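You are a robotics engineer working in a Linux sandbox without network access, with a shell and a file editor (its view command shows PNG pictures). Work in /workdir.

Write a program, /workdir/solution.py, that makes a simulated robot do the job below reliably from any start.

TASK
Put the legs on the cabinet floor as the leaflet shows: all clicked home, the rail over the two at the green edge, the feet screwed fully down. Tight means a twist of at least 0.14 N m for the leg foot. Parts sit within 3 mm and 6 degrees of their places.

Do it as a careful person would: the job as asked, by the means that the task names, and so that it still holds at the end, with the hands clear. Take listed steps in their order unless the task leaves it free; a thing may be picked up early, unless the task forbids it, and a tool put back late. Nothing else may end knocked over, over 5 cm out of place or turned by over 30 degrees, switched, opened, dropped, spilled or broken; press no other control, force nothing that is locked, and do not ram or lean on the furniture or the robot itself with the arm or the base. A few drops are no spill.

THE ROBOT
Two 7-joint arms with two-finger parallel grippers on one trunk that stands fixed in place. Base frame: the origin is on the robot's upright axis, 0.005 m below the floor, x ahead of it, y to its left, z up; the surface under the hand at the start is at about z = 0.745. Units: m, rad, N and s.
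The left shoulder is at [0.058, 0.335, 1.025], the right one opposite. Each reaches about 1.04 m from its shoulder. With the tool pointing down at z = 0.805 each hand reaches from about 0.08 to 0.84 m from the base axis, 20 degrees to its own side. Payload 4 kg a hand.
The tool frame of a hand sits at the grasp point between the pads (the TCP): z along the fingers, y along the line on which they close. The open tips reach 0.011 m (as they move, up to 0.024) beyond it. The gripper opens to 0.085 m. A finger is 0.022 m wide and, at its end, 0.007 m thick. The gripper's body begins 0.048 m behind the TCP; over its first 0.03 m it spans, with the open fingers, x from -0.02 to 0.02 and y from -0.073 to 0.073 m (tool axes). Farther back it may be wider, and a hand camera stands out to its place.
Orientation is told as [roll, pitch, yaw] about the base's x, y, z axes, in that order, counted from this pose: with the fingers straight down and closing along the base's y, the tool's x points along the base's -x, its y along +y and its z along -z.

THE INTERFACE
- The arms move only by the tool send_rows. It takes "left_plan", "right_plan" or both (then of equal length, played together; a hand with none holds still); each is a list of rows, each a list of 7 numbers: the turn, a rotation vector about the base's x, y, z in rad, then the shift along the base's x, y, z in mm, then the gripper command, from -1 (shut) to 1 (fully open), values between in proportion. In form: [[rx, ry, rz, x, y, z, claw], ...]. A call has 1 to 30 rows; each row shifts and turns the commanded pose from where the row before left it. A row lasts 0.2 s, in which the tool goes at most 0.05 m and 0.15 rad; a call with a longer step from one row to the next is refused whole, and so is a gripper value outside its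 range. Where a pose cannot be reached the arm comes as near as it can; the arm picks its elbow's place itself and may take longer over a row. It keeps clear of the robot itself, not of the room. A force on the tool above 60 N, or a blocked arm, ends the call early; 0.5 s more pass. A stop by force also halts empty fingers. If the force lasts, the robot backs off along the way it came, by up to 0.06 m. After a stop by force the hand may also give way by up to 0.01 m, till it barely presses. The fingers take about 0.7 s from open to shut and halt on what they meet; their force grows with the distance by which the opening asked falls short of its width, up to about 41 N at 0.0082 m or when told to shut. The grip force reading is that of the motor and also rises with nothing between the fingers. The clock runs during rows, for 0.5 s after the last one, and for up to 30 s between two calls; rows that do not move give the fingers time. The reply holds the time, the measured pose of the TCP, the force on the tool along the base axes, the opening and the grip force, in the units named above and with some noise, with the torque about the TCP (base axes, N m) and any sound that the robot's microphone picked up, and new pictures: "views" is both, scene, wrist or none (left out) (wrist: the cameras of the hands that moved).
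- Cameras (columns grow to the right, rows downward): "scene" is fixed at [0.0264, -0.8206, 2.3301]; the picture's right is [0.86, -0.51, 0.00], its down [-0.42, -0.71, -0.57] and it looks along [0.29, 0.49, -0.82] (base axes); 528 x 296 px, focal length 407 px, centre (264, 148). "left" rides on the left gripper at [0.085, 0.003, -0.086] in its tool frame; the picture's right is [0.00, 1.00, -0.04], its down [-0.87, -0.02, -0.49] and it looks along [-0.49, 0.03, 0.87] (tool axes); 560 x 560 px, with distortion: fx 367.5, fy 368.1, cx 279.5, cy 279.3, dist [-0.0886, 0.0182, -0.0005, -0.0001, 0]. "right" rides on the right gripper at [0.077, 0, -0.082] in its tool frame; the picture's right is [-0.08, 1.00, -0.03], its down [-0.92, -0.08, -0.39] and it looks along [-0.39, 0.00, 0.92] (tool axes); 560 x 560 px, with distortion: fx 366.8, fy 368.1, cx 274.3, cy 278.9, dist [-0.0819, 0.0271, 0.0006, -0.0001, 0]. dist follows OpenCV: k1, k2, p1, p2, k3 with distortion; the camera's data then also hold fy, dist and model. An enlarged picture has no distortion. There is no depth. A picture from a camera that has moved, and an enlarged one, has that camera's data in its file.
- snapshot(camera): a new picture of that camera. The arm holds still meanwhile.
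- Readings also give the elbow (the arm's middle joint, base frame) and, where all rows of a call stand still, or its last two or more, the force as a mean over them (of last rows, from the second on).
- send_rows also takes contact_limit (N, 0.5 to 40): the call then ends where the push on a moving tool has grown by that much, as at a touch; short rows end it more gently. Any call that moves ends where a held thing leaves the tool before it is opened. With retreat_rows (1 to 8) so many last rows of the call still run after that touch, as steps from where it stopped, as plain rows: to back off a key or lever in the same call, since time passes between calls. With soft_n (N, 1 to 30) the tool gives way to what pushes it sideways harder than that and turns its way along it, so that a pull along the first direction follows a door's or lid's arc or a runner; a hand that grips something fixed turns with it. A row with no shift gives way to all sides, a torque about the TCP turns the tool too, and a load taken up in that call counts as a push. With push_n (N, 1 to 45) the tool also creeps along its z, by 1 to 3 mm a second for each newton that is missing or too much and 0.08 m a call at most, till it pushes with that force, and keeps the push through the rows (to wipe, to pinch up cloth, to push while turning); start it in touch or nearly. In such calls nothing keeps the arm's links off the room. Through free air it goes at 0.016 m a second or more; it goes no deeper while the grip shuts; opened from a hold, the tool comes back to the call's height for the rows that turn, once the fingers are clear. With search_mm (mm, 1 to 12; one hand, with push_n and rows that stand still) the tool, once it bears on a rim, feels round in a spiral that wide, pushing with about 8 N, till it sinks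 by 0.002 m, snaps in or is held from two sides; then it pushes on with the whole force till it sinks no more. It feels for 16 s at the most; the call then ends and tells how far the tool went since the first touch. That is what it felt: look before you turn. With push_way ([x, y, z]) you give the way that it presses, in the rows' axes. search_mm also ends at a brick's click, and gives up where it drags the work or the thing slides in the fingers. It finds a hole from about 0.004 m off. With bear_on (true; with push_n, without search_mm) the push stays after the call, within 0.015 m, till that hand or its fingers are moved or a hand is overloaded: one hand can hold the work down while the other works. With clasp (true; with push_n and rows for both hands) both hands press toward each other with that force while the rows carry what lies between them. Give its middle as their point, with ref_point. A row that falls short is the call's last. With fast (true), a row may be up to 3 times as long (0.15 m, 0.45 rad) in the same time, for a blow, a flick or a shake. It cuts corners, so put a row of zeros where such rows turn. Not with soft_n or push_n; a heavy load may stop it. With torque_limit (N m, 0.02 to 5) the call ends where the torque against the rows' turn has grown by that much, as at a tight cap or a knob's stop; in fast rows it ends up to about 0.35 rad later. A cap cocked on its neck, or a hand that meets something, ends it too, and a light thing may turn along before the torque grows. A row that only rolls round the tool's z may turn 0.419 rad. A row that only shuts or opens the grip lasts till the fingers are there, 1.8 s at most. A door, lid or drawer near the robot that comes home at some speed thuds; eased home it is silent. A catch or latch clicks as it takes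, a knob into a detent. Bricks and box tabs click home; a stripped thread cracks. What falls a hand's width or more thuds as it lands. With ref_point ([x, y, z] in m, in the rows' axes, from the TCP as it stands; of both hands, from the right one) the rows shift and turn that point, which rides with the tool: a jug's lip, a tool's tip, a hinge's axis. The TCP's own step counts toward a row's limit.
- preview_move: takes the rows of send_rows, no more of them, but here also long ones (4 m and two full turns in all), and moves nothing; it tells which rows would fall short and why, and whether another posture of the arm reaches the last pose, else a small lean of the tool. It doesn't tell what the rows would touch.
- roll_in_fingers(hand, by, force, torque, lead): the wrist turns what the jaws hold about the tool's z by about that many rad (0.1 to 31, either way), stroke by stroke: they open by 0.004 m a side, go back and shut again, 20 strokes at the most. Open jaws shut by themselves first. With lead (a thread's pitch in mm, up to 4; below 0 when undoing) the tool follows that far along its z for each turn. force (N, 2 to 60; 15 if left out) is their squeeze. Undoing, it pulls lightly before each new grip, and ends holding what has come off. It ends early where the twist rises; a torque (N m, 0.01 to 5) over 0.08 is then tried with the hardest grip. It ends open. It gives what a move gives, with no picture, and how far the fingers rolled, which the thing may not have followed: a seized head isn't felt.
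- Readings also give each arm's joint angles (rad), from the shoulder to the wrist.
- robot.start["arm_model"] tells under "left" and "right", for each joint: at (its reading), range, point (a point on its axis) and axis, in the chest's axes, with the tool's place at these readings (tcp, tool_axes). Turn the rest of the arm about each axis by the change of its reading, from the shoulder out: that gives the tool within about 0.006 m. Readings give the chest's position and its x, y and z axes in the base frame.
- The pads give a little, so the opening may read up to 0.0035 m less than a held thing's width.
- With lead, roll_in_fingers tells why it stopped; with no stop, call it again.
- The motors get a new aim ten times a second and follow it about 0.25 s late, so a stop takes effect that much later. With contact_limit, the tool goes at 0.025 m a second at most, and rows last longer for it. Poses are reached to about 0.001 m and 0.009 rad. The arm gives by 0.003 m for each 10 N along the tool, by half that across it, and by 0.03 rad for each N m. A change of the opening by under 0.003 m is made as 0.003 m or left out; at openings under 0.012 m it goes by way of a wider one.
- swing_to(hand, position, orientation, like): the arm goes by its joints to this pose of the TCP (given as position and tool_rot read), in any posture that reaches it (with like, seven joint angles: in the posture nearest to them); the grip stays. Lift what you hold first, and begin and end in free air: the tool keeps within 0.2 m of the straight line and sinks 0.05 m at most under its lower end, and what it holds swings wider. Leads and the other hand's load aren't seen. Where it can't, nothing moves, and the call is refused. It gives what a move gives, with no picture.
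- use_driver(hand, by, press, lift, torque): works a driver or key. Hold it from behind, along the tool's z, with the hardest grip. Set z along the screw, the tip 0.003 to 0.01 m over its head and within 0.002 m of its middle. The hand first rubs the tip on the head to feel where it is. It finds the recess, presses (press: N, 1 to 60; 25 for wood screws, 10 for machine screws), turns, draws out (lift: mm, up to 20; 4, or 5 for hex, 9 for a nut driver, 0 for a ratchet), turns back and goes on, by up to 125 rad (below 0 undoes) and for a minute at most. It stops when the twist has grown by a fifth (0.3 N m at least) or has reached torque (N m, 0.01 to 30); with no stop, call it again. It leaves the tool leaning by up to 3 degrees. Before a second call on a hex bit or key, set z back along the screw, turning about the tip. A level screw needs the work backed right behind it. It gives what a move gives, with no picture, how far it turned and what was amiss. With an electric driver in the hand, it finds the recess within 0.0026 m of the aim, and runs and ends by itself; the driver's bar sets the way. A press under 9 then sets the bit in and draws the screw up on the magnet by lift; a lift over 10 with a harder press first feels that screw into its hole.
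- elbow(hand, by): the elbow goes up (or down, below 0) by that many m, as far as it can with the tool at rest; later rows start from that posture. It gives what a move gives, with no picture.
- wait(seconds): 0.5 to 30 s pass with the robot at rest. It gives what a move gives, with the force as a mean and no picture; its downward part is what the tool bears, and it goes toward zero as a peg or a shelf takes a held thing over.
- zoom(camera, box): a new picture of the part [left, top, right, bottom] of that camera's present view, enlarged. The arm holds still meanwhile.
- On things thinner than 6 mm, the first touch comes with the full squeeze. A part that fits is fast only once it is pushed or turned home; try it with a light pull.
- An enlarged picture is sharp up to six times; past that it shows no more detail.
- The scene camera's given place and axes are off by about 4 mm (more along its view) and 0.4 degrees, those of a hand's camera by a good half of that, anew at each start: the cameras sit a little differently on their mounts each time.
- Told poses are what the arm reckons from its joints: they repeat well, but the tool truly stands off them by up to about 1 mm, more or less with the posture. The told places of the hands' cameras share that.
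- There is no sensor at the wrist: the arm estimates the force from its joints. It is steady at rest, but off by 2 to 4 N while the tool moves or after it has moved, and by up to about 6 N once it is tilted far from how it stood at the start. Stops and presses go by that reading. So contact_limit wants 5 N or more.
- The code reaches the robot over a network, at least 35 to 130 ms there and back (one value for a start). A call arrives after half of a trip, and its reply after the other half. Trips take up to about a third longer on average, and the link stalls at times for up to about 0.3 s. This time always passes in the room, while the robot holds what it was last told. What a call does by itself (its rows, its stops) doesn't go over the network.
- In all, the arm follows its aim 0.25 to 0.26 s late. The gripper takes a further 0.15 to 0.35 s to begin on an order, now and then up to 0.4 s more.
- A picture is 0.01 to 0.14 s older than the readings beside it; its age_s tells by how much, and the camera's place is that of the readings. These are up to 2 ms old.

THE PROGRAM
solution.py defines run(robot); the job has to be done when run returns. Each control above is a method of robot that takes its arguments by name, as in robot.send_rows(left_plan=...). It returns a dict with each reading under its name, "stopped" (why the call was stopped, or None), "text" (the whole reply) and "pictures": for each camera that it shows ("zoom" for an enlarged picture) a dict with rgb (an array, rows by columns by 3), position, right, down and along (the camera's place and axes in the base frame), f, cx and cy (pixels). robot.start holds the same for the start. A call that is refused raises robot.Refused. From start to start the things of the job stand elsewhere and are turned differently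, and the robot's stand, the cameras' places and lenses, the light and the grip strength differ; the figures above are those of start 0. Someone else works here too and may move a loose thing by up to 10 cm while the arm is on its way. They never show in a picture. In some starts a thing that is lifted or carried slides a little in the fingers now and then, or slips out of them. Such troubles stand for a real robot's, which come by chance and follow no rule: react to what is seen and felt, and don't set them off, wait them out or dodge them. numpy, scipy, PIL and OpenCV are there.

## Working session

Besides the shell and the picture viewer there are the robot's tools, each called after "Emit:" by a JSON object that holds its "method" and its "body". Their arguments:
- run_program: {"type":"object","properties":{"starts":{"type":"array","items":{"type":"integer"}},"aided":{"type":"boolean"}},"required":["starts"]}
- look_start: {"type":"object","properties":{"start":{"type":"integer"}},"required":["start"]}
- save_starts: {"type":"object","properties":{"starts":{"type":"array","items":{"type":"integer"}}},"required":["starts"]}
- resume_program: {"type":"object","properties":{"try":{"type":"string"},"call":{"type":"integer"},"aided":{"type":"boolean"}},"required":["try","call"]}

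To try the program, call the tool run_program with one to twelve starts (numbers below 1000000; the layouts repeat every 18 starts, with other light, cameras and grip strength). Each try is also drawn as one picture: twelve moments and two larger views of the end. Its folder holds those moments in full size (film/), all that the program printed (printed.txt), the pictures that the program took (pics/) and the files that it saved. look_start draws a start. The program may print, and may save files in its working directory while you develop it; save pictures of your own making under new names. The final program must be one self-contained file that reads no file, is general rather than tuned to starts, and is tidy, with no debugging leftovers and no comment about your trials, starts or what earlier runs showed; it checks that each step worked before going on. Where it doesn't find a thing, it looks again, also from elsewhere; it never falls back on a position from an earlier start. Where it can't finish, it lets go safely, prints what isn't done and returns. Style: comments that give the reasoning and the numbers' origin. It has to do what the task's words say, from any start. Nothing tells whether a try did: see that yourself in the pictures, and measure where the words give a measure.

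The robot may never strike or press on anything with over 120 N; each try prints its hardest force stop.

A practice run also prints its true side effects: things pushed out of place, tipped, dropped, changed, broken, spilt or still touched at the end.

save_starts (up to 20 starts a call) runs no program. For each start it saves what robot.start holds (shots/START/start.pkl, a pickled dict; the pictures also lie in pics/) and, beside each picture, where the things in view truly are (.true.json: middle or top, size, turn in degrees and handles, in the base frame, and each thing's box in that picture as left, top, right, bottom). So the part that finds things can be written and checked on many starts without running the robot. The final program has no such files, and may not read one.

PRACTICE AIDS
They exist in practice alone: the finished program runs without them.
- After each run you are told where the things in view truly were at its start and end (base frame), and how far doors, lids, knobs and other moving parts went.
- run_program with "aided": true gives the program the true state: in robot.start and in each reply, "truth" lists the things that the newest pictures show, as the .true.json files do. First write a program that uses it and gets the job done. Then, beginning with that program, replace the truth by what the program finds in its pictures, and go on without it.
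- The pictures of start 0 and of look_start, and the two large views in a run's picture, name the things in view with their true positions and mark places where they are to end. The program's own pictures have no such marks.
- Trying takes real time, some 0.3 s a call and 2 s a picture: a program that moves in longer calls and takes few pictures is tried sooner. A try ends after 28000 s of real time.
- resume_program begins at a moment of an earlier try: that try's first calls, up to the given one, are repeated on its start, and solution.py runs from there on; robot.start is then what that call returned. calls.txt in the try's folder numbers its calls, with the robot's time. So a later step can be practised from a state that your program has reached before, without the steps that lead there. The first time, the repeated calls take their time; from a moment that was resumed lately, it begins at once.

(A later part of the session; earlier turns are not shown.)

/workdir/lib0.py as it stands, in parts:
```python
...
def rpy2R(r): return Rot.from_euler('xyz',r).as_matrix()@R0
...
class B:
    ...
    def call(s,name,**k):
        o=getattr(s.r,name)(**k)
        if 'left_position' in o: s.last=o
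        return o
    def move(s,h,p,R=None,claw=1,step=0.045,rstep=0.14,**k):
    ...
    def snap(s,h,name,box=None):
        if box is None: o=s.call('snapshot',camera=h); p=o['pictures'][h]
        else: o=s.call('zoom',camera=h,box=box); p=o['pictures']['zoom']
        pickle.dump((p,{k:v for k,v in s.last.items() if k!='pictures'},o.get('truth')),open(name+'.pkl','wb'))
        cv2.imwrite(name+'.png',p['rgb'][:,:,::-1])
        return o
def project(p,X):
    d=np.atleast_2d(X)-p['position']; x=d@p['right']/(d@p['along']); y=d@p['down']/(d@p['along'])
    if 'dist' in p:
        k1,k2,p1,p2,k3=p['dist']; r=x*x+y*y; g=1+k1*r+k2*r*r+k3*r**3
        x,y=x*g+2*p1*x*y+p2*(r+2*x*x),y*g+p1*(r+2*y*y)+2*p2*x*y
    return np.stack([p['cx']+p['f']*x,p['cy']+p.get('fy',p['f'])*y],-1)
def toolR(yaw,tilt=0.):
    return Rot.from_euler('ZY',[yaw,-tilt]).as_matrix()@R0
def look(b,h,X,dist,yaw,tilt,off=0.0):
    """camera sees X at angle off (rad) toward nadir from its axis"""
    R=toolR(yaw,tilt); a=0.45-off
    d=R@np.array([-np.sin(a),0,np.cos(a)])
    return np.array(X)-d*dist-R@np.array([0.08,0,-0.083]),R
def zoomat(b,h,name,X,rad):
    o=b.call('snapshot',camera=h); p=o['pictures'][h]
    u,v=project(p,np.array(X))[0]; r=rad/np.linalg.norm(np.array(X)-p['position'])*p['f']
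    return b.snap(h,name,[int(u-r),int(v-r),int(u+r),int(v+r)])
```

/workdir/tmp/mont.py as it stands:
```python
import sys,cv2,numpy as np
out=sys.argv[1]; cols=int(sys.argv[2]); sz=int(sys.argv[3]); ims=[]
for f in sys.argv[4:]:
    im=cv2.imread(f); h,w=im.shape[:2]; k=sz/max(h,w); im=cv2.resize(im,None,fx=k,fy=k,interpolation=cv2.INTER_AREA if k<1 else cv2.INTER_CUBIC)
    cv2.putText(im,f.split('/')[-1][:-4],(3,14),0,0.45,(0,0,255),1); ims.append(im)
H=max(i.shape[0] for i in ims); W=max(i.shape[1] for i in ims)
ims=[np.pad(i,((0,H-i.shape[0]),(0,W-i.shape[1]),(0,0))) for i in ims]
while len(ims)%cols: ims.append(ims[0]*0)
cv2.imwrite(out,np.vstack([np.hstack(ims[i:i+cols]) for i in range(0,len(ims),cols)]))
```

View /workdir/tmp/a.png

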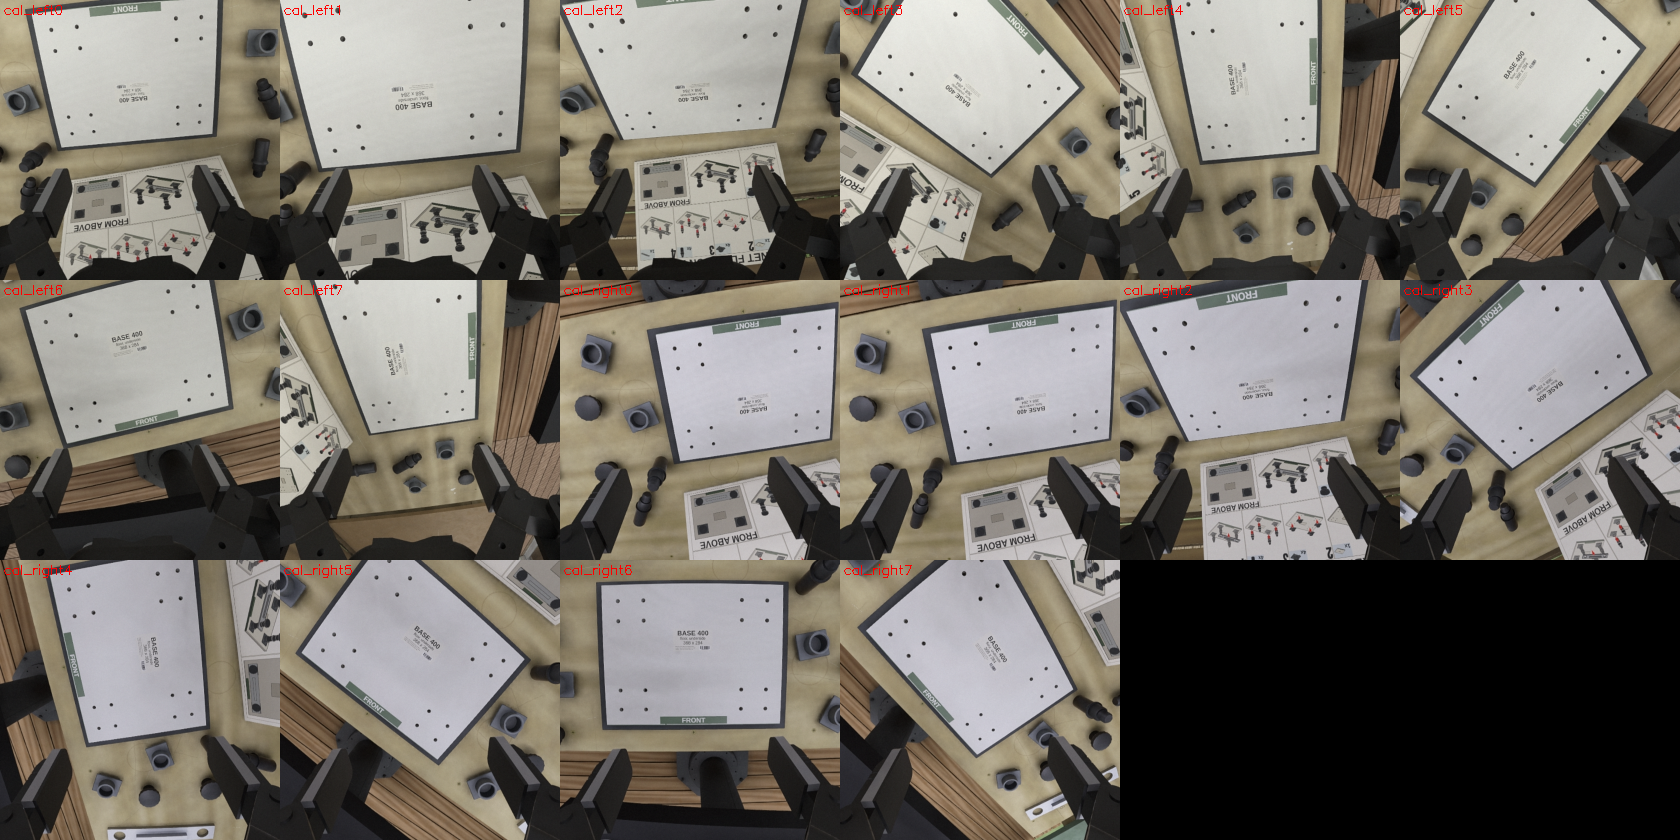

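```bash
cd /workdir; cat > tmp/cal.py <<'E'
import sys; sys.path.insert(0,'/workdir')
from lib0 import *
import glob
from scipy.optimize import least_squares
def rays(p,uv):
    uv=np.asarray(uv,float).reshape(-1,1,2)
    K=np.array([[p['f'],0,p['cx']],[0,p.get('fy',p['f']),p['cy']],[0,0,1]])
    n=cv2.undistortPointsIter(uv,K,np.array(p.get('dist',np.zeros(5))),None,None,(3,20,1e-8)).reshape(-1,2)
    return n[:,:1]*p['right']+n[:,1:]*p['down']+p['along']
def onplane(p,uv,z):
    r=rays(p,uv); return p['position']+r*((z-p['position'][2])/r[:,2:])
def holes(p):
    g=p['rgb'].astype(np.float32).mean(2)
    bg=cv2.morphologyEx(cv2.GaussianBlur(g,(0,0),1),cv2.MORPH_CLOSE,np.ones((21,21)))
    d=1-g/np.maximum(bg,1)
    n,l,st,c=cv2.connectedComponentsWithStats(((d>0.4)&(bg>110)).astype(np.uint8))
    out=[]
    for i in range(1,n):
        if 8<st[i,4]<200:
            m=cv2.dilate((l==i).astype(np.uint8),np.ones((3,3)))>0
            w=np.clip((d-0.15)/0.4,0,1)*m; ys,xs=np.nonzero(m)
            out.append([(w[m]*xs).sum()/w.sum(),(w[m]*ys).sum()/w.sum(),w.sum()])
    return np.array(out)
def corr(p,x):
    q=dict(p); M=np.stack([p['right'],p['down'],p['along']],1)
    q['position']=p['position']+M@x[:3]; M=M@Rot.from_rotvec(x[3:6]).as_matrix()
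    q['right'],q['down'],q['along']=M.T; return q
if __name__=='__main__':
    V=[]
    yaw=np.radians(-86); ax=np.array([[np.cos(yaw),np.sin(yaw)],[-np.sin(yaw),np.cos(yaw)]])
    for f in sorted(glob.glob('runs/004_start0/cal_*.pkl')):
        p,rd,_=pickle.load(open(f,'rb')); H=holes(p); X=onplane(p,H[:,:2],0.763); L=(X[:,:2]-[0.551,0.15])@ax.T
        V.append((p,'right' in f,H,L))
        if 'right6' in f: print(np.round(L[(abs(L)<[0.18,0.14]).all(1)]*1000))
    G=np.array([[a*u,b*v] for a in(-1,1) for b in(-1,1) for u in(.105,.155) for v in(.072,.111)])
    obs=[]
    for p,h,H,L in V:
        D=np.linalg.norm(L[:,None]-G,axis=2); j=D.argmin(0); ok=D.min(0)<0.012
        obs.append((p,h,np.nonzero(ok)[0],H[j[ok],:2]))
    X0=np.c_[G@ax+[0.551,0.15],np.full(16,0.763)]
    for per in (0,1):
        def res(x):
            X=x[12:60].reshape(16,3); r=[]
            for k,(p,h,i,uv) in enumerate(obs):
                q=corr(p,x[6*h:6*h+6]); q['position']=q['position']+x[60+3*k:63+3*k]*per
                r.append((project(q,X[i])-uv).ravel())
            return np.concatenate(r+[x[60:]/0.0005*0.15])
        s=least_squares(res,np.r_[np.zeros(12),X0.ravel(),np.zeros(48)],x_scale=1e-3)
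        print('rms',s.fun.std(),np.round(s.x[:12]*1000,2))
        X=s.x[12:60].reshape(16,3); c=X.mean(0); print(c)
        u,sv,vt=np.linalg.svd(X-c); print(vt); print(np.round((X-c)@vt.T*1000,2).T)
        if per: print(np.round(s.x[60:].reshape(-1,3)*1000,2).T)
    np.save('tmp/cal0.npy',s.x[:12])
E
python3 tmp/cal.py
```

```text
[[-103.  112.]
 [  94.  113.]
 [ 146.  113.]
 [-154.  112.]
 [  94.   73.]
 [ 146.   74.]
 [-154.   72.]
 [-103.   72.]
 [ -31.   47.]
 [ -21.   46.]
 [ -12.   47.]
 [  -4.   47.]
 [   9.   47.]
 [  16.   47.]
 [  23.   47.]
 [  23.   18.]
 [ 146.  -66.]
 [-102.  -67.]
 [  95.  -66.]
 [-154.  -67.]
 [-102. -106.]
 [  95. -106.]
 [ 147. -105.]
 [-154. -107.]
 [  -4. -123.]
 [  -4. -129.]]
rms 0.3934232990799865 [-1.4   0.28 -0.48 -4.23  5.39 -1.27  3.6  -0.63  5.81 -5.69  0.66 -5.91]
[0.55112345 0.1497496  0.76313645]
[[-0.08416577  0.99644892  0.00238099]
 [-0.99645072 -0.08416198 -0.0016483 ]
 [ 0.00144206  0.00251127 -0.99999581]]
[[ 9.7180e+01  9.7960e+01  1.4794e+02  1.4825e+02  9.6600e+01  9.6380e+01
   1.4732e+02  1.4627e+02 -9.6560e+01 -9.6330e+01 -1.4720e+02 -1.4697e+02
  -9.7160e+01 -9.7260e+01 -1.4808e+02 -1.4833e+02]
 [ 6.7970e+01  1.0698e+02  6.7770e+01  1.0691e+02 -6.8820e+01 -1.0793e+02
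  -6.8960e+01 -1.0723e+02  6.8880e+01  1.0800e+02  6.9010e+01  1.0812e+02
  -6.8180e+01 -1.0728e+02 -6.8010e+01 -1.0724e+02]
 [-2.6000e-01  2.0200e+00 -2.0000e-01  0.0000e+00  1.1000e-01  2.0000e-01
  -3.0000e-02 -1.5400e+00 -6.0000e-02 -3.3000e-01 -6.7000e-01 -8.2000e-01
   2.4000e-01  5.0000e-01  3.1000e-01  5.4000e-01]]
rms 0.21662097527603977 [-1.85  1.76  0.09 -0.53  5.06  2.39  4.13  0.84  6.18 -1.75 -1.09 -3.  ]
[0.55130062 0.14982978 0.76279668]
[[-7.92154522e-02  9.96857455e-01  3.55208701e-04]
 [-9.96856570e-01 -7.92158632e-02  1.35094489e-03]
 [-1.37483765e-03  2.47076417e-04 -9.99999024e-01]]
[[ 9.6980e+01  9.7700e+01  1.4783e+02  1.4808e+02  9.6750e+01  9.6640e+01
   1.4766e+02  1.4676e+02 -9.6660e+01 -9.6510e+01 -1.4748e+02 -1.4730e+02
  -9.7120e+01 -9.7170e+01 -1.4798e+02 -1.4818e+02]
 [ 6.8270e+01  1.0732e+02  6.8140e+01  1.0729e+02 -6.8790e+01 -1.0804e+02
  -6.8910e+01 -1.0738e+02  6.8770e+01  1.0789e+02  6.8870e+01  1.0799e+02
  -6.8330e+01 -1.0749e+02 -6.8180e+01 -1.0743e+02]
 [-3.4000e-01  1.9400e+00 -4.1000e-01  1.0000e-02  9.0000e-02  2.7000e-01
   6.0000e-02 -1.3000e+00 -1.4000e-01 -4.8000e-01 -3.7000e-01 -5.4000e-01
   2.0000e-01  4.7000e-01  1.8000e-01  3.6000e-01]]
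[[-0.18 -0.34 -0.06  0.22  0.01  0.34  0.4   0.35 -0.19 -0.14 -0.4  -0.27
  -0.05  0.1   0.    0.19]
 [ 0.59  0.28  0.45 -0.12  0.39  0.13  0.37  0.62 -0.16  0.11 -0.96 -0.05
  -0.5  -0.34 -0.63 -0.17]
 [ 0.13  0.26 -0.32 -0.16 -0.02  0.14 -0.2   0.37 -0.42 -0.2   0.03 -0.03
  -0.28 -0.23  0.18  0.75]]
```

```bash
cd /workdir; cat lib0.py > solution.py; cat >> solution.py <<'E'
def run(robot):
    b=B(robot); h='right'
    T=dict(holder=([0.452,-0.17,0.761],0.055),foot=([0.559,-0.203,0.761],0.045),leg=([0.712,-0.068,0.796],0.07),lie=([0.834,-0.13,0.765],0.07),rail=([0.587,-0.36,0.755],0.18),railend=([0.46,-0.353,0.75],0.07))
    def view(n,i,dist,yaw,tilt,more=()):
        p,R=look(b,h,T[n][0],dist,yaw,tilt,0.25)
        b.move(h,[p[0],p[1],max(p[2],0.92)],R); b.move(h,p,R)
        for m in (n,)+more: zoomat(b,h,'g_%s%d'%(m,i),*T[m])
    view('holder',0,0.22,0,-0.2,('foot',))
    view('foot',1,0.25,0,0.7,('leg','lie'))
    view('rail',2,0.36,-1.5,-0.2,('railend',))
    view('rail',3,0.30,-1.5,0.5,('railend',))
    view('holder',4,0.25,-1.2,0.95)
    view('foot',5,0.25,-1.2,0.95)
    view('leg',6,0.25,-0.5,1.1)
    b.move(h,[0.5,-0.3,1.0],toolR(0))
    b.move(h,[0.78,-0.25,1.0],toolR(0.9,0.5)); b.snap(h,'g_leaflet')
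    b.move(h,[0.5,-0.3,1.0],toolR(0))
    # the gripper, seen by itself over the white panel and by the other hand
    b.move('left',[0.5,0.15,0.86],toolR(0,-0.3))
    for i,c in enumerate([1,0.6,0.3,0,-0.25,-0.75]):
        o=b.call('send_rows',left_plan=[[0]*6+[c]]); b.snap('left','f_%d'%i); print(c,o['left_finger_gap'])
    b.move('left',[0.55,0.15,0.86],toolR(1.57,0),claw=1)
    p,R=look(b,h,[0.55,0.15,0.93],0.33,0.7,0.9,0.25); b.move(h,p,R); zoomat(b,h,'f_side',[0.55,0.15,0.95],0.15)
    b.move('left',[0.55,0.15,0.86],toolR(0.7,0),claw=1); zoomat(b,h,'f_side2',[0.55,0.15,0.95],0.15)
    b.move('left',[0.55,0.15,0.86],toolR(0.7+1.57,0),claw=1); zoomat(b,h,'f_side3',[0.55,0.15,0.95],0.15)
    b.move('left',[0.55,0.15,0.86],toolR(0.7+3.14,0),claw=0.2); zoomat(b,h,'f_side4',[0.55,0.15,0.95],0.15)
E
```

```text
(no output)
```

Emit:
{"method": "run_program", "body": {"starts": [0], "aided": true}}

```text
start 0: the program crashed; ended at 13 s after 24 calls; force stops 0; side effects: none; picture: runs/005_start0/film.png
truly, at the start (base frame, m): plinth rail middle [0.587, -0.36, 0.755], turned 177.0 degrees; knock-in leg holder middle [0.593, -0.097, 0.761], turned -74.0 degrees; knock-in leg holder middle [0.452, -0.17, 0.761], turned -23.0 degrees; knock-in leg holder middle [0.579, 0.592, 0.761], turned -55.0 degrees; knock-in leg holder middle [0.474, 0.431, 0.761], turned -87.0 degrees; cabinet leg middle [0.746, 0.481, 0.765], turned -178.0 degrees; cabinet leg middle [0.712, -0.068, 0.796], turned -75.0 degrees; cabinet leg middle [0.592, 0.467, 0.765], turned 37.0 degrees; cabinet leg middle [0.834, -0.13, 0.765], turned -23.0 degrees; leg foot middle [0.559, -0.203, 0.761], turned 117.0 degrees; leg foot middle [0.365, 0.441, 0.761], turned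 -82.0 degrees; leg foot middle [0.403, 0.564, 0.761], turned 22.0 degrees; leg foot middle [0.719, -0.197, 0.761], turned -176.0 degrees; cabinet floor panel middle [0.551, 0.15, 0.755], turned -86.0 degrees; leaflet middle [0.864, 0.192, 0.872], turned -81.0 degrees
truly, at the end (base frame, m): plinth rail middle [0.587, -0.36, 0.755], turned 177.0 degrees; knock-in leg holder middle [0.593, -0.097, 0.761], turned -74.0 degrees; knock-in leg holder middle [0.452, -0.17, 0.761], turned -23.0 degrees; knock-in leg holder middle [0.579, 0.592, 0.761], turned -55.0 degrees; knock-in leg holder middle [0.474, 0.431, 0.761], turned -87.0 degrees; cabinet leg middle [0.746, 0.481, 0.765], turned -178.0 degrees; cabinet leg middle [0.712, -0.068, 0.796], turned -75.0 degrees; cabinet leg middle [0.592, 0.467, 0.765], turned 37.0 degrees; cabinet leg middle [0.834, -0.13, 0.765], turned -23.0 degrees; leg foot middle [0.559, -0.203, 0.761], turned 117.0 degrees; leg foot middle [0.365, 0.441, 0.761], turned -82.0 degrees; leg foot middle [0.403, 0.564, 0.761], turned 22.0 degrees; leg foot middle [0.719, -0.197, 0.761], turned -176.0 degrees; cabinet floor panel middle [0.551, 0.15, 0.755], turned -86.0 degrees; leaflet middle [0.864, 0.192, 0.872], turned -81.0 degrees
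Traceback (most recent call last):
  File "solution.py", line 57, in run
    view('rail',3,0.30,-1.5,0.5,('railend',))
    ~~~~^^^^^^^^^^^^^^^^^^^^^^^^^^^^^^^^^^^^^
  File "solution.py", line 53, in view
    for m in (n,)+more: zoomat(b,h,'g_%s%d'%(m,i),*T[m])
                        ~~~~~~^^^^^^^^^^^^^^^^^^^^^^^^^^
  File "solution.py", line 46, in zoomat
    return b.snap(h,name,[int(u-r),int(v-r),int(u+r),int(v+r)])
           ~~~~~~^^^^^^^^^^^^^^^^^^^^^^^^^^^^^^^^^^^^^^^^^^^^^^
  File "solution.py", line 26, in snap
    else: o=s.call('zoom',camera=h,box=box); p=o['pictures']['zoom']
            ~~~~~~^^^^^^^^^^^^^^^^^^^^^^^^^
  File "solution.py", line 11, in call
    o=getattr(s.r,name)(**k)
Refused: -18 is not a number from 0 to 560
```

```bash
cd /workdir; d=$(ls -d runs/*|tail -1); python3 tmp/mont.py tmp/a.png 5 360 $d/g_*.png; python3 tmp/mont.py tmp/b.png 5 360 $d/f_*.png
```

```text
[ WARN:0@0.008] global loadsave.cpp:275 findDecoder imread_('runs/005_start0/f_*.png'): can't open/read file: check file path/integrity
Traceback (most recent call last):
  File "/workdir/tmp/mont.py", line 4, in <module>
    im=cv2.imread(f); h,w=im.shape[:2]; k=sz/max(h,w); im=cv2.resize(im,None,fx=k,fy=k,interpolation=cv2.INTER_AREA if k<1 else cv2.INTER_CUBIC)
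                          ^^^^^^^^
AttributeError: 'NoneType' object has no attribute 'shape'
```

View /workdir/tmp/a.png

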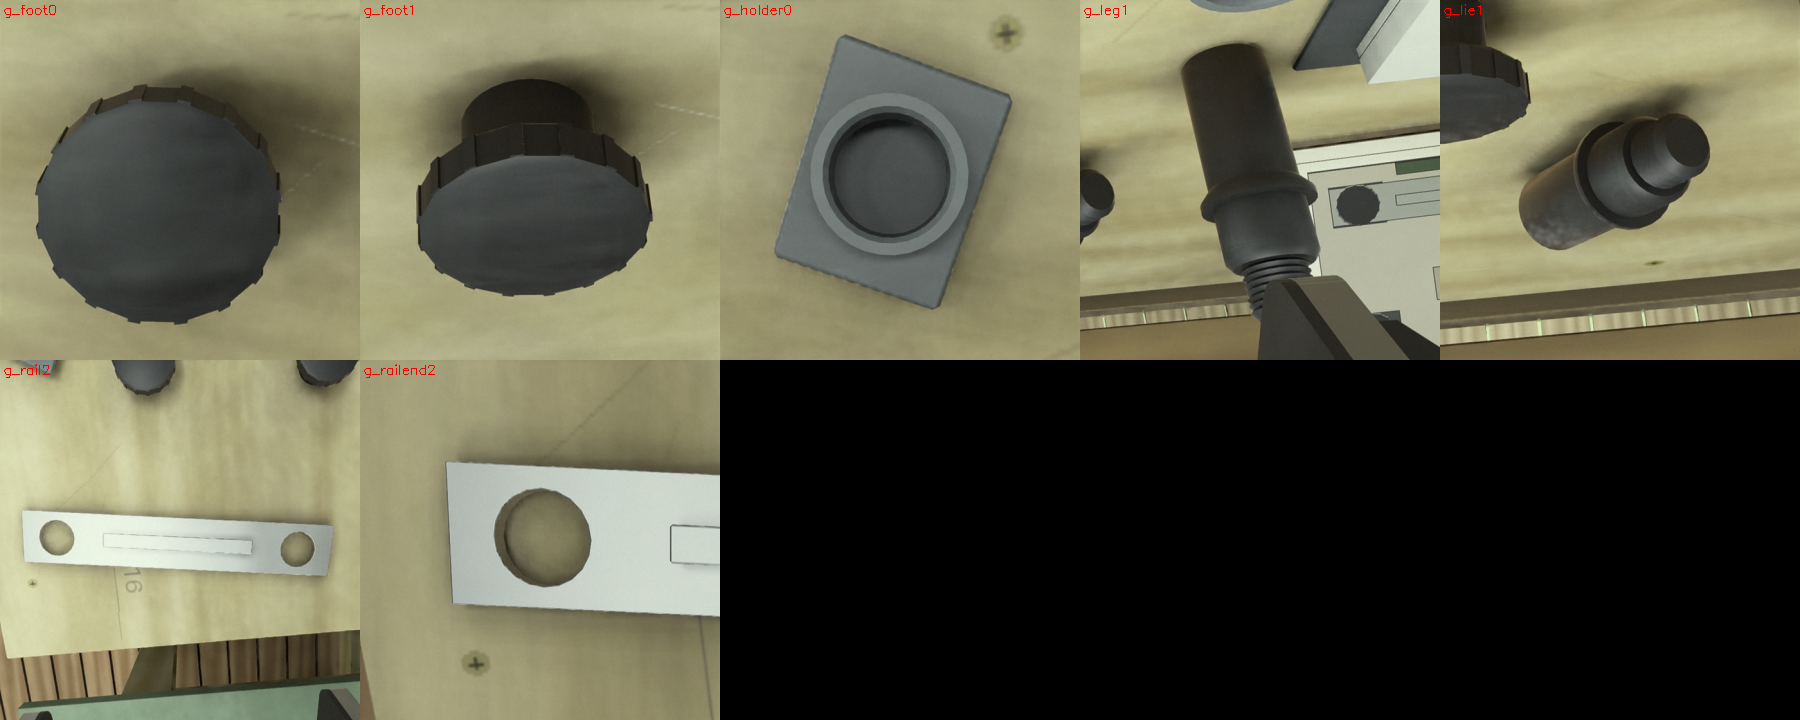

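View /workdir/tmp/b.png

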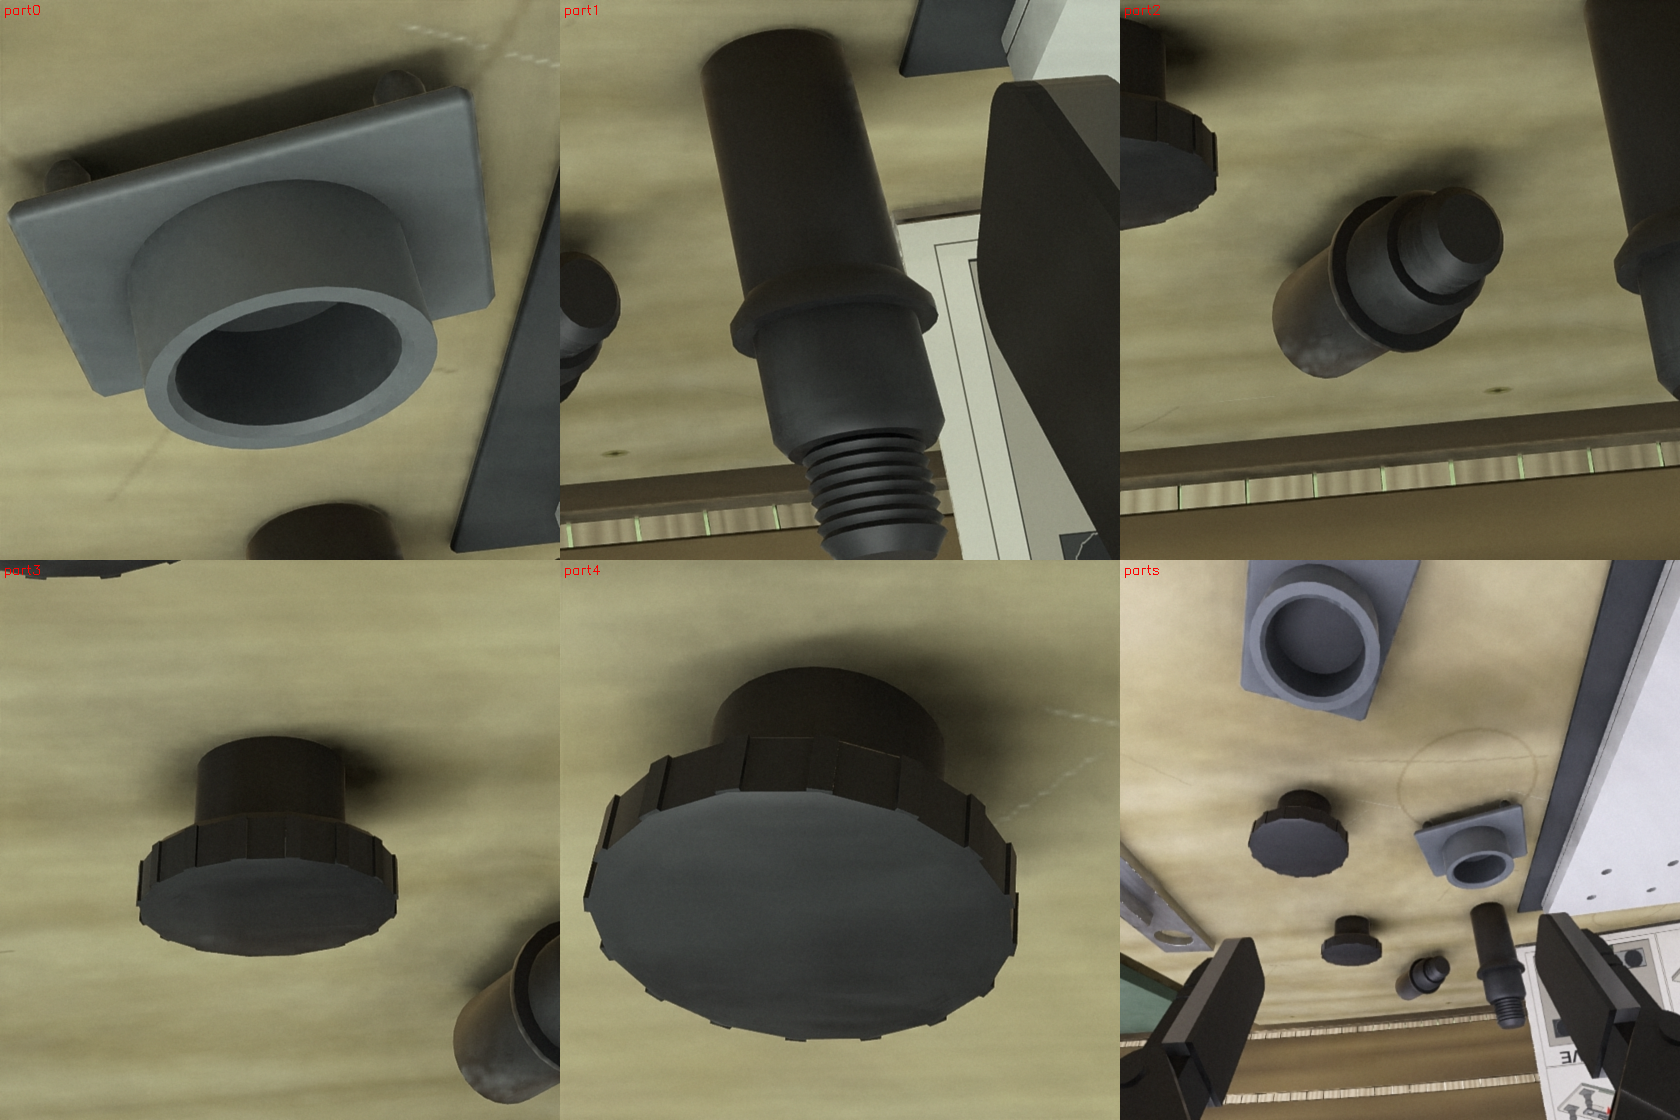

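```bash
cd /workdir; sed -i 's/\[int(u-r),int(v-r),int(u+r),int(v+r)\])/np.clip([int(u-r),int(v-r),int(u+r),int(v+r)],0,560).tolist())/' lib0.py solution.py
```

```text
(no output)
```

Emit:
{"method": "run_program", "body": {"starts": [0], "aided": true}}

```text
start 0: the program ran to its end; ended at 53 s after 68 calls; force stops 0; side effects: none; picture: runs/006_start0/film.png
truly, at the start (base frame, m): plinth rail middle [0.587, -0.36, 0.755], turned 177.0 degrees; knock-in leg holder middle [0.593, -0.097, 0.761], turned -74.0 degrees; knock-in leg holder middle [0.452, -0.17, 0.761], turned -23.0 degrees; knock-in leg holder middle [0.579, 0.592, 0.761], turned -55.0 degrees; knock-in leg holder middle [0.474, 0.431, 0.761], turned -87.0 degrees; cabinet leg middle [0.746, 0.481, 0.765], turned -178.0 degrees; cabinet leg middle [0.712, -0.068, 0.796], turned -75.0 degrees; cabinet leg middle [0.592, 0.467, 0.765], turned 37.0 degrees; cabinet leg middle [0.834, -0.13, 0.765], turned -23.0 degrees; leg foot middle [0.559, -0.203, 0.761], turned 117.0 degrees; leg foot middle [0.365, 0.441, 0.761], turned -82.0 degrees; leg foot middle [0.403, 0.564, 0.761], turned 22.0 degrees; leg foot middle [0.719, -0.197, 0.761], turned -176.0 degrees; cabinet floor panel middle [0.551, 0.15, 0.755], turned -86.0 degrees; leaflet middle [0.864, 0.192, 0.872], turned -81.0 degrees
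truly, at the end (base frame, m): plinth rail middle [0.587, -0.36, 0.755], turned 177.0 degrees; knock-in leg holder middle [0.593, -0.097, 0.761], turned -74.0 degrees; knock-in leg holder middle [0.579, 0.592, 0.761], turned -55.0 degrees; knock-in leg holder middle [0.474, 0.431, 0.761], turned -87.0 degrees; cabinet leg middle [0.746, 0.481, 0.765], turned -178.0 degrees; cabinet leg middle [0.712, -0.068, 0.796], turned -75.0 degrees; cabinet leg middle [0.592, 0.467, 0.765], turned 37.0 degrees; cabinet leg middle [0.834, -0.13, 0.765], turned -23.0 degrees; leg foot middle [0.365, 0.441, 0.761], turned -82.0 degrees; leg foot middle [0.403, 0.564, 0.761], turned 22.0 degrees; leg foot middle [0.719, -0.197, 0.761], turned -176.0 degrees; cabinet floor panel middle [0.551, 0.15, 0.755], turned -86.0 degrees; leaflet middle [0.864, 0.192, 0.872], turned -81.0 degrees
1 0.0853
0.6 0.0685
0.3 0.0552
0 0.0424
-0.25 0.0323
-0.75 0.0104
```

```bash
cd /workdir; d=$(ls -d runs/*|tail -1); python3 tmp/mont.py tmp/a.png 6 300 $d/g_*[3456t].png $d/f_*.png
```

```text
(no output)
```

View /workdir/tmp/a.png

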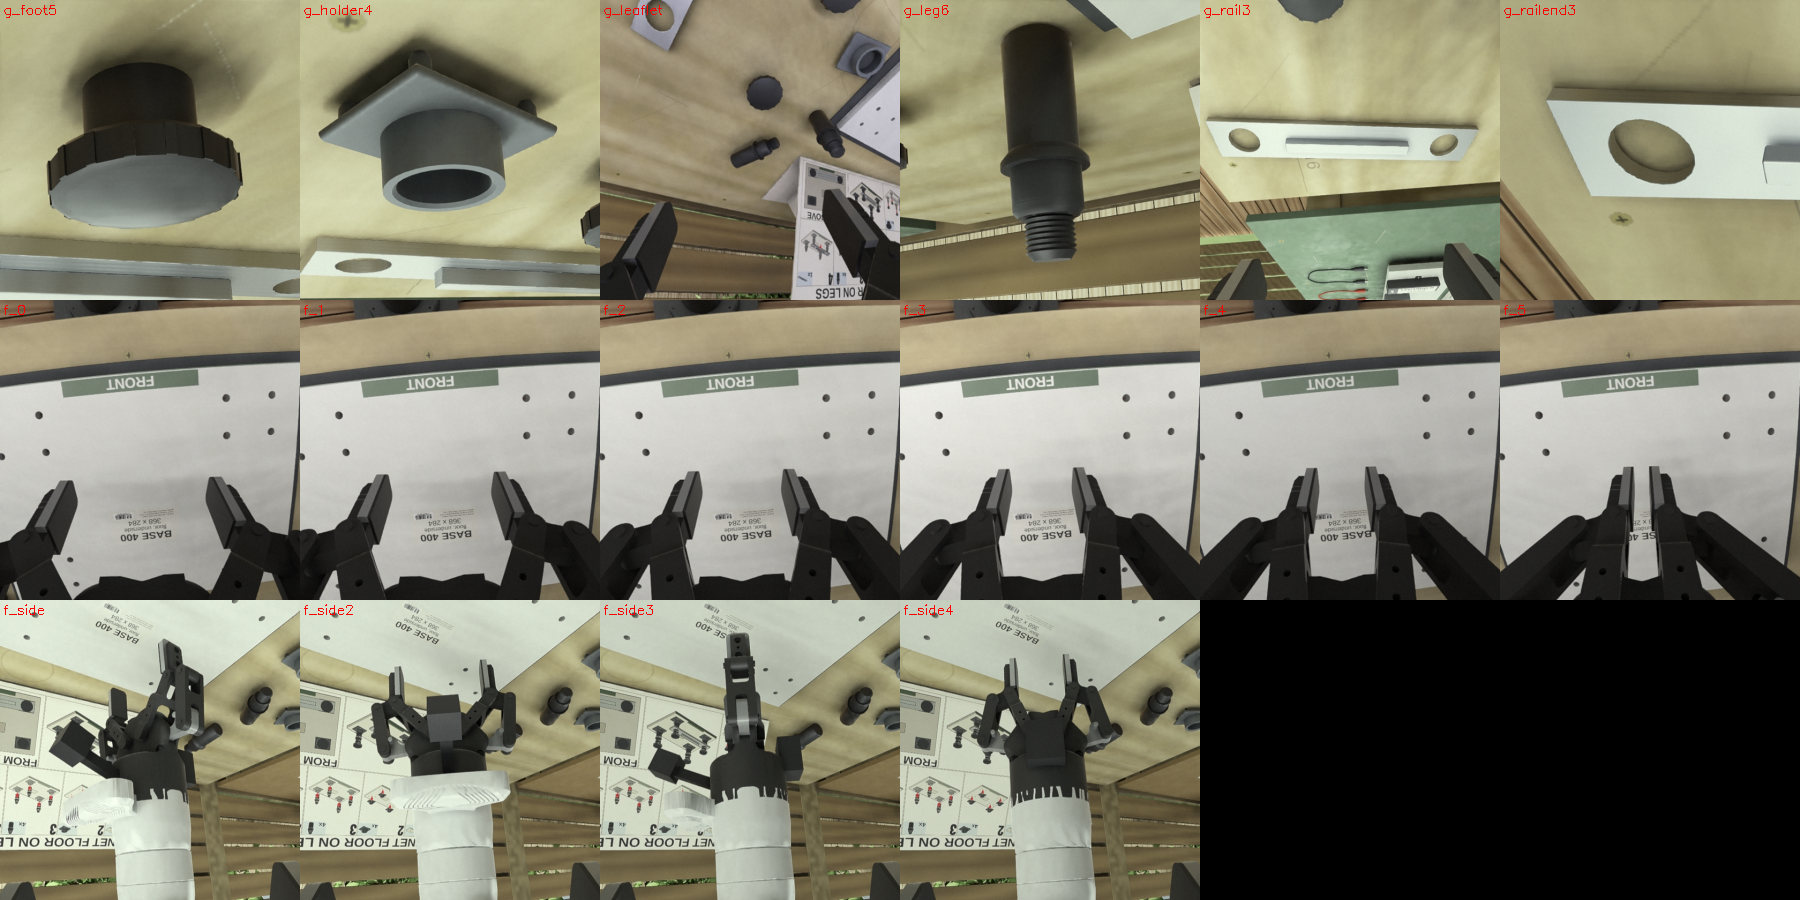

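```bash
cd /workdir; cat > tmp/geo.py <<'E'
import sys; sys.path.insert(0,'/workdir'); sys.path.insert(0,'/workdir/tmp')
from cal import *
from scipy.optimize import minimize
from scipy.ndimage import map_coordinates
C=np.load('tmp/cal0.npy'); S=0.98; ZT=0.7445
def load(f,h=1):
    p,rd,_=pickle.load(open(f,'rb')); p=corr(p,C[6*h:6*h+6]); p['rd']=rd
    p['g']=np.log(p['rgb'].astype(np.float32).mean(2)+20); return p
a=np.linspace(0,2*np.pi,64,endpoint=False)
def ring(r,z,x=0,y=0): return np.c_[x+r*np.cos(a),y+r*np.sin(a),np.full(64,z)]
def lathe(pr,x=0,y=0): return np.vstack([ring(r,z,x,y) for r,z in pr])
def box(x,y,z0,z1): return np.array([[i*x,j*y,z] for i in(-1,1) for j in(-1,1) for z in(z0,z1)],float)
def outline(p,pieces):
    m=np.zeros(p['g'].shape,np.uint8); P=[];N=[]
    for X in pieces:
        uv=project(p,X); h=uv[cv2.convexHull(uv.astype(np.float32),returnPoints=False)[:,0]]
        cv2.fillConvexPoly(m,np.round(h*16).astype(np.int32),1,shift=4)
        e=np.roll(h,-1,0)-h; l=np.linalg.norm(e,axis=1)+1e-9; c=np.r_[0,np.cumsum(l)]; t=np.arange(0,c[-1],1.5); i=np.searchsorted(c,t,'right')-1
        P.append(h[i]+e[i]*((t-c[i])/l[i])[:,None]); N.append(np.c_[e[i,1],-e[i,0]]/l[i,None])
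    P=np.vstack(P);N=np.vstack(N); q=P+2*N
    ok=map_coordinates(m,q.T[::-1],order=0,cval=1)==0
    return P[ok],N[ok]
def world(pieces,x): 
    R=Rot.from_euler('z',x[2],degrees=True).as_matrix()
    return [X@R.T*S/1000+[x[0]/1000,x[1]/1000,ZT] for X in pieces]
def run(name,files,model,x0):
    V=[load(f) for f in files]; n=len(x0); x0=np.r_[x0,np.zeros(2*len(V))]; x=x0.copy()
    def vs(x):
        for k,p in enumerate(V):
            q=dict(p); q['position']=p['position']+(p['right']*x[n+2*k]+p['down']*x[n+2*k+1])/1000; yield q
    for sg in (4,2,1):
        for p in V: p['b']=cv2.GaussianBlur(p['g'],(0,0),sg)
        def f(x):
            s=0; W=world(model(*x[3:n]),x)
            for p in vs(x):
                P,N=outline(p,W); d=map_coordinates(p['b'],(P+N*sg).T[::-1],order=1)-map_coordinates(p['b'],(P-N*sg).T[::-1],order=1)
                s+=np.sqrt(abs(d)+0.02).mean()
            return -s+0.004*(x[n:]**2).sum()+0.0002*((x-x0)**2).sum()
        from scipy.optimize import minimize
        x=minimize(f,x,method='Nelder-Mead',options=dict(initial_simplex=np.vstack([x,x+np.eye(len(x))*sg*0.35]),maxfev=1200,adaptive=True)).x
    print(name,np.round(x,1).tolist())
    out=[]
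    for p in vs(x):
        im=(255*(p['rgb'][:,:,::-1]/255.)**0.6).astype(np.uint8).copy(); P,N=outline(p,world(model(*x[3:n]),x))
        for u in P[::3]: cv2.circle(im,tuple(np.round(u).astype(int)),1,(0,0,255),-1)
        out.append(im); cv2.imwrite('tmp/o_%s%d.png'%(name,len(out)),im)
D='runs/006_start0/'; E='runs/002_start0/'
if __name__=='__main__':
  run('leg',[D+'g_leg6.pkl',E+'part1.pkl'],lambda r,c,z1,z2,z3,z4,z5,r5,rt,z6,r6:[lathe([(r-c,0),(r,c),(r,z4),(r5,z5)]),lathe([(r,z1),(21,z2),(21,z3)]),lathe([(rt,z5),(rt,z6),(r6,105)])],[712,-68,0,16,1,52,58,61,82,86,13,10,101,7])
  run('foot',[D+'g_foot0.pkl',D+'g_foot1.pkl',D+'g_foot5.pkl',E+'part4.pkl'],lambda r,z,R,H:[lathe([(r,0),(r,z)]),lathe([(R,z),(R,H)])],[559,-203,0,16,22,28,34])
  run('holder',[D+'g_holder0.pkl',D+'g_holder4.pkl'],lambda x,y,z0,z1,r,H:[box(x,y,z0,z1),lathe([(r,z1),(r,H)])]+[lathe([(2,0),(3.5,2),(3.5,z0)],i*26,j*20) for i in(-1,1) for j in(-1,1)],[452,-170,-23,35,28,10,14,21,34])
  run('rail',[D+'g_rail2.pkl',D+'g_rail3.pkl',D+'g_railend3.pkl'],lambda x,y,z:[box(x,y,0,z),box(75,7,z,21)],[587,-360,177,160,26,6])
E
python3 tmp/geo.py; python3 tmp/mont.py tmp/a.png 3 500 tmp/o_leg*.png tmp/o_foot3.png tmp/o_holder*.png tmp/o_rail3.png
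```

```text
leg [712.9, -68.1, -0.2, 16.6, 1.4, 53.7, 58.9, 61.5, 81.8, 85.7, 13.1, 11.1, 101.5, 6.6, -0.0, -0.4, -0.3, -0.8]
foot [559.8, -201.8, 0.3, 16.7, 24.7, 28.1, 32.5, 0.7, 0.2, 0.1, -0.9, 0.3, -0.3, -0.0, -0.4]
holder [452.7, -169.2, -23.4, 34.6, 27.5, 11.1, 13.6, 21.8, 31.0, 0.1, 0.1, 0.7, 0.6]
rail [587.2, -360.1, 176.8, 158.3, 25.7, 9.9, -0.0, -0.4, 0.1, 0.4, 0.2, 0.5]
```

View /workdir/tmp/a.png

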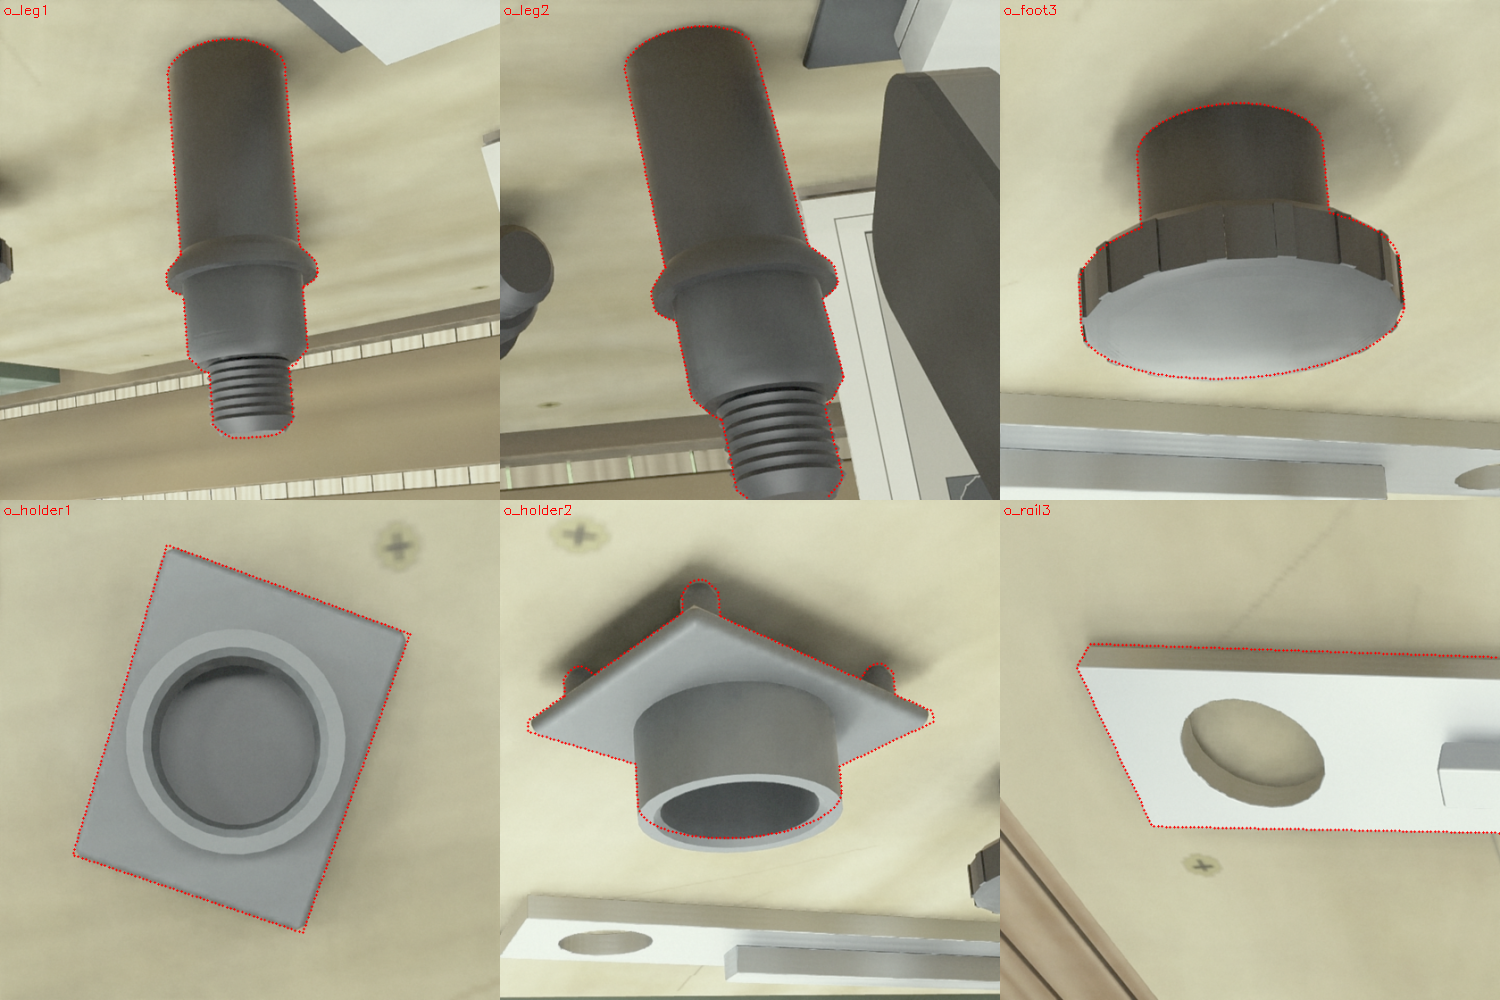

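```bash
cd /workdir; cat > tmp/geo2.py <<'E'
from geo import *
from scipy.signal import find_peaks
def prof(p,f,ts):
    v=np.array([map_coordinates(p['g'],project(p,f(t)).T[::-1],order=1).mean() for t in ts]); d=np.gradient(v,ts); i=find_peaks(abs(d),height=0.04)[0]
    return [(round(float(ts[k]),1),round(float(d[k]),2)) for k in i]
p=load(D+'g_holder0.pkl'); print('rim',prof(p,lambda r:world([ring(r,34)],[452.7,-169.2,0])[0],np.arange(14,25,0.1)))
p=load(D+'g_railend2.pkl'); X=[587.2,-360.1,176.8]
for z in (8,9):
  for c in (124,125,126): print('hole',z,c,prof(p,lambda r:world([ring(r,z,c)],X)[0],np.arange(14,25,0.1)))
for f in ('g_railend2','g_railend3','g_rail2','g_foot5'):
    p=load(D+f+'.pkl'); t=np.linspace(-1,1,9); x0=70 if 'end' in f else 20
    print(f,'rib y',prof(p,lambda y:world([np.c_[x0+t*3,y+0*t,21+0*t]],X)[0],np.arange(-12,12,0.1)))
    print(f,'rib x',prof(p,lambda y:world([np.c_[y+0*t,t*3,21+0*t]],X)[0],np.arange(60,85,0.1)))
    for z in (0,9): print(f,'plate y',z,prof(p,lambda y:world([np.c_[(90 if 'end' in f else 20)+t*3,y+0*t,z+0*t]],X)[0],np.arange(-32,32,0.1)))
p=load(D+'g_leg6.pkl'); d=p['position'][:2]-[0.7129,-0.0681]; d/=np.linalg.norm(d)
print('thread',[z for z,s in prof(p,lambda z:world([np.array([[11*d[0],11*d[1],z]])],[712.9,-68.1,0])[0],np.arange(84,105,0.1)) if s>0.3])
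print('collar',prof(p,lambda z:world([np.array([[21*d[0],21*d[1],z]])],[712.9,-68.1,0])[0],np.arange(55,65,0.2)))
# fingers
ims=[]
for i in (0,2,4):
    p=load(D+'f_%d.pkl'%i,0); rd=p['rd']; R=rpy2R(rd['left_tool_rot']); g=rd['left_finger_gap']
    tip=0.024-0.057+np.sqrt(0.057**2-(g/2-0.0063)**2); print(g,tip)
    im=(255*(p['rgb'][:,:,::-1]/255.)**0.6).astype(np.uint8).copy()
    for s in (-1,1):
        for pc in ([(.011,g/2,tip),(.011,g/2+.007,tip),(.011,g/2,tip-.04),(.011,g/2+.018,tip-.04),(.008,g/2+.014,tip-.012)],[(.018,g/2-.002,tip-.042),(.018,g/2+.034,tip-.042),(.018,.073,-.09),(.018,.004,-.09)]):
            P=np.array([[k*x,s*y,z] for x,y,z in pc for k in(-1,1)])@R.T+rd['left_position']
            cv2.polylines(im,[cv2.convexHull(project(p,P).astype(np.int32))],True,(0,0,255))
    ims.append(im[280:])
cv2.imwrite('tmp/a.png',np.hstack(ims))
E
PYTHONPATH=tmp python3 tmp/geo2.py
```

```text
Traceback (most recent call last):
  File "/workdir/tmp/geo2.py", line 1, in <module>
    from geo import *
  File "/workdir/tmp/geo.py", line 2, in <module>
    from cal import *
  File "/workdir/tmp/cal.py", line 2, in <module>
    from lib0 import *
  File "/workdir/lib0.py", line 1, in <module>
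    import numpy as np, cv2, pickle
ModuleNotFoundError: No module named 'cv2'
```

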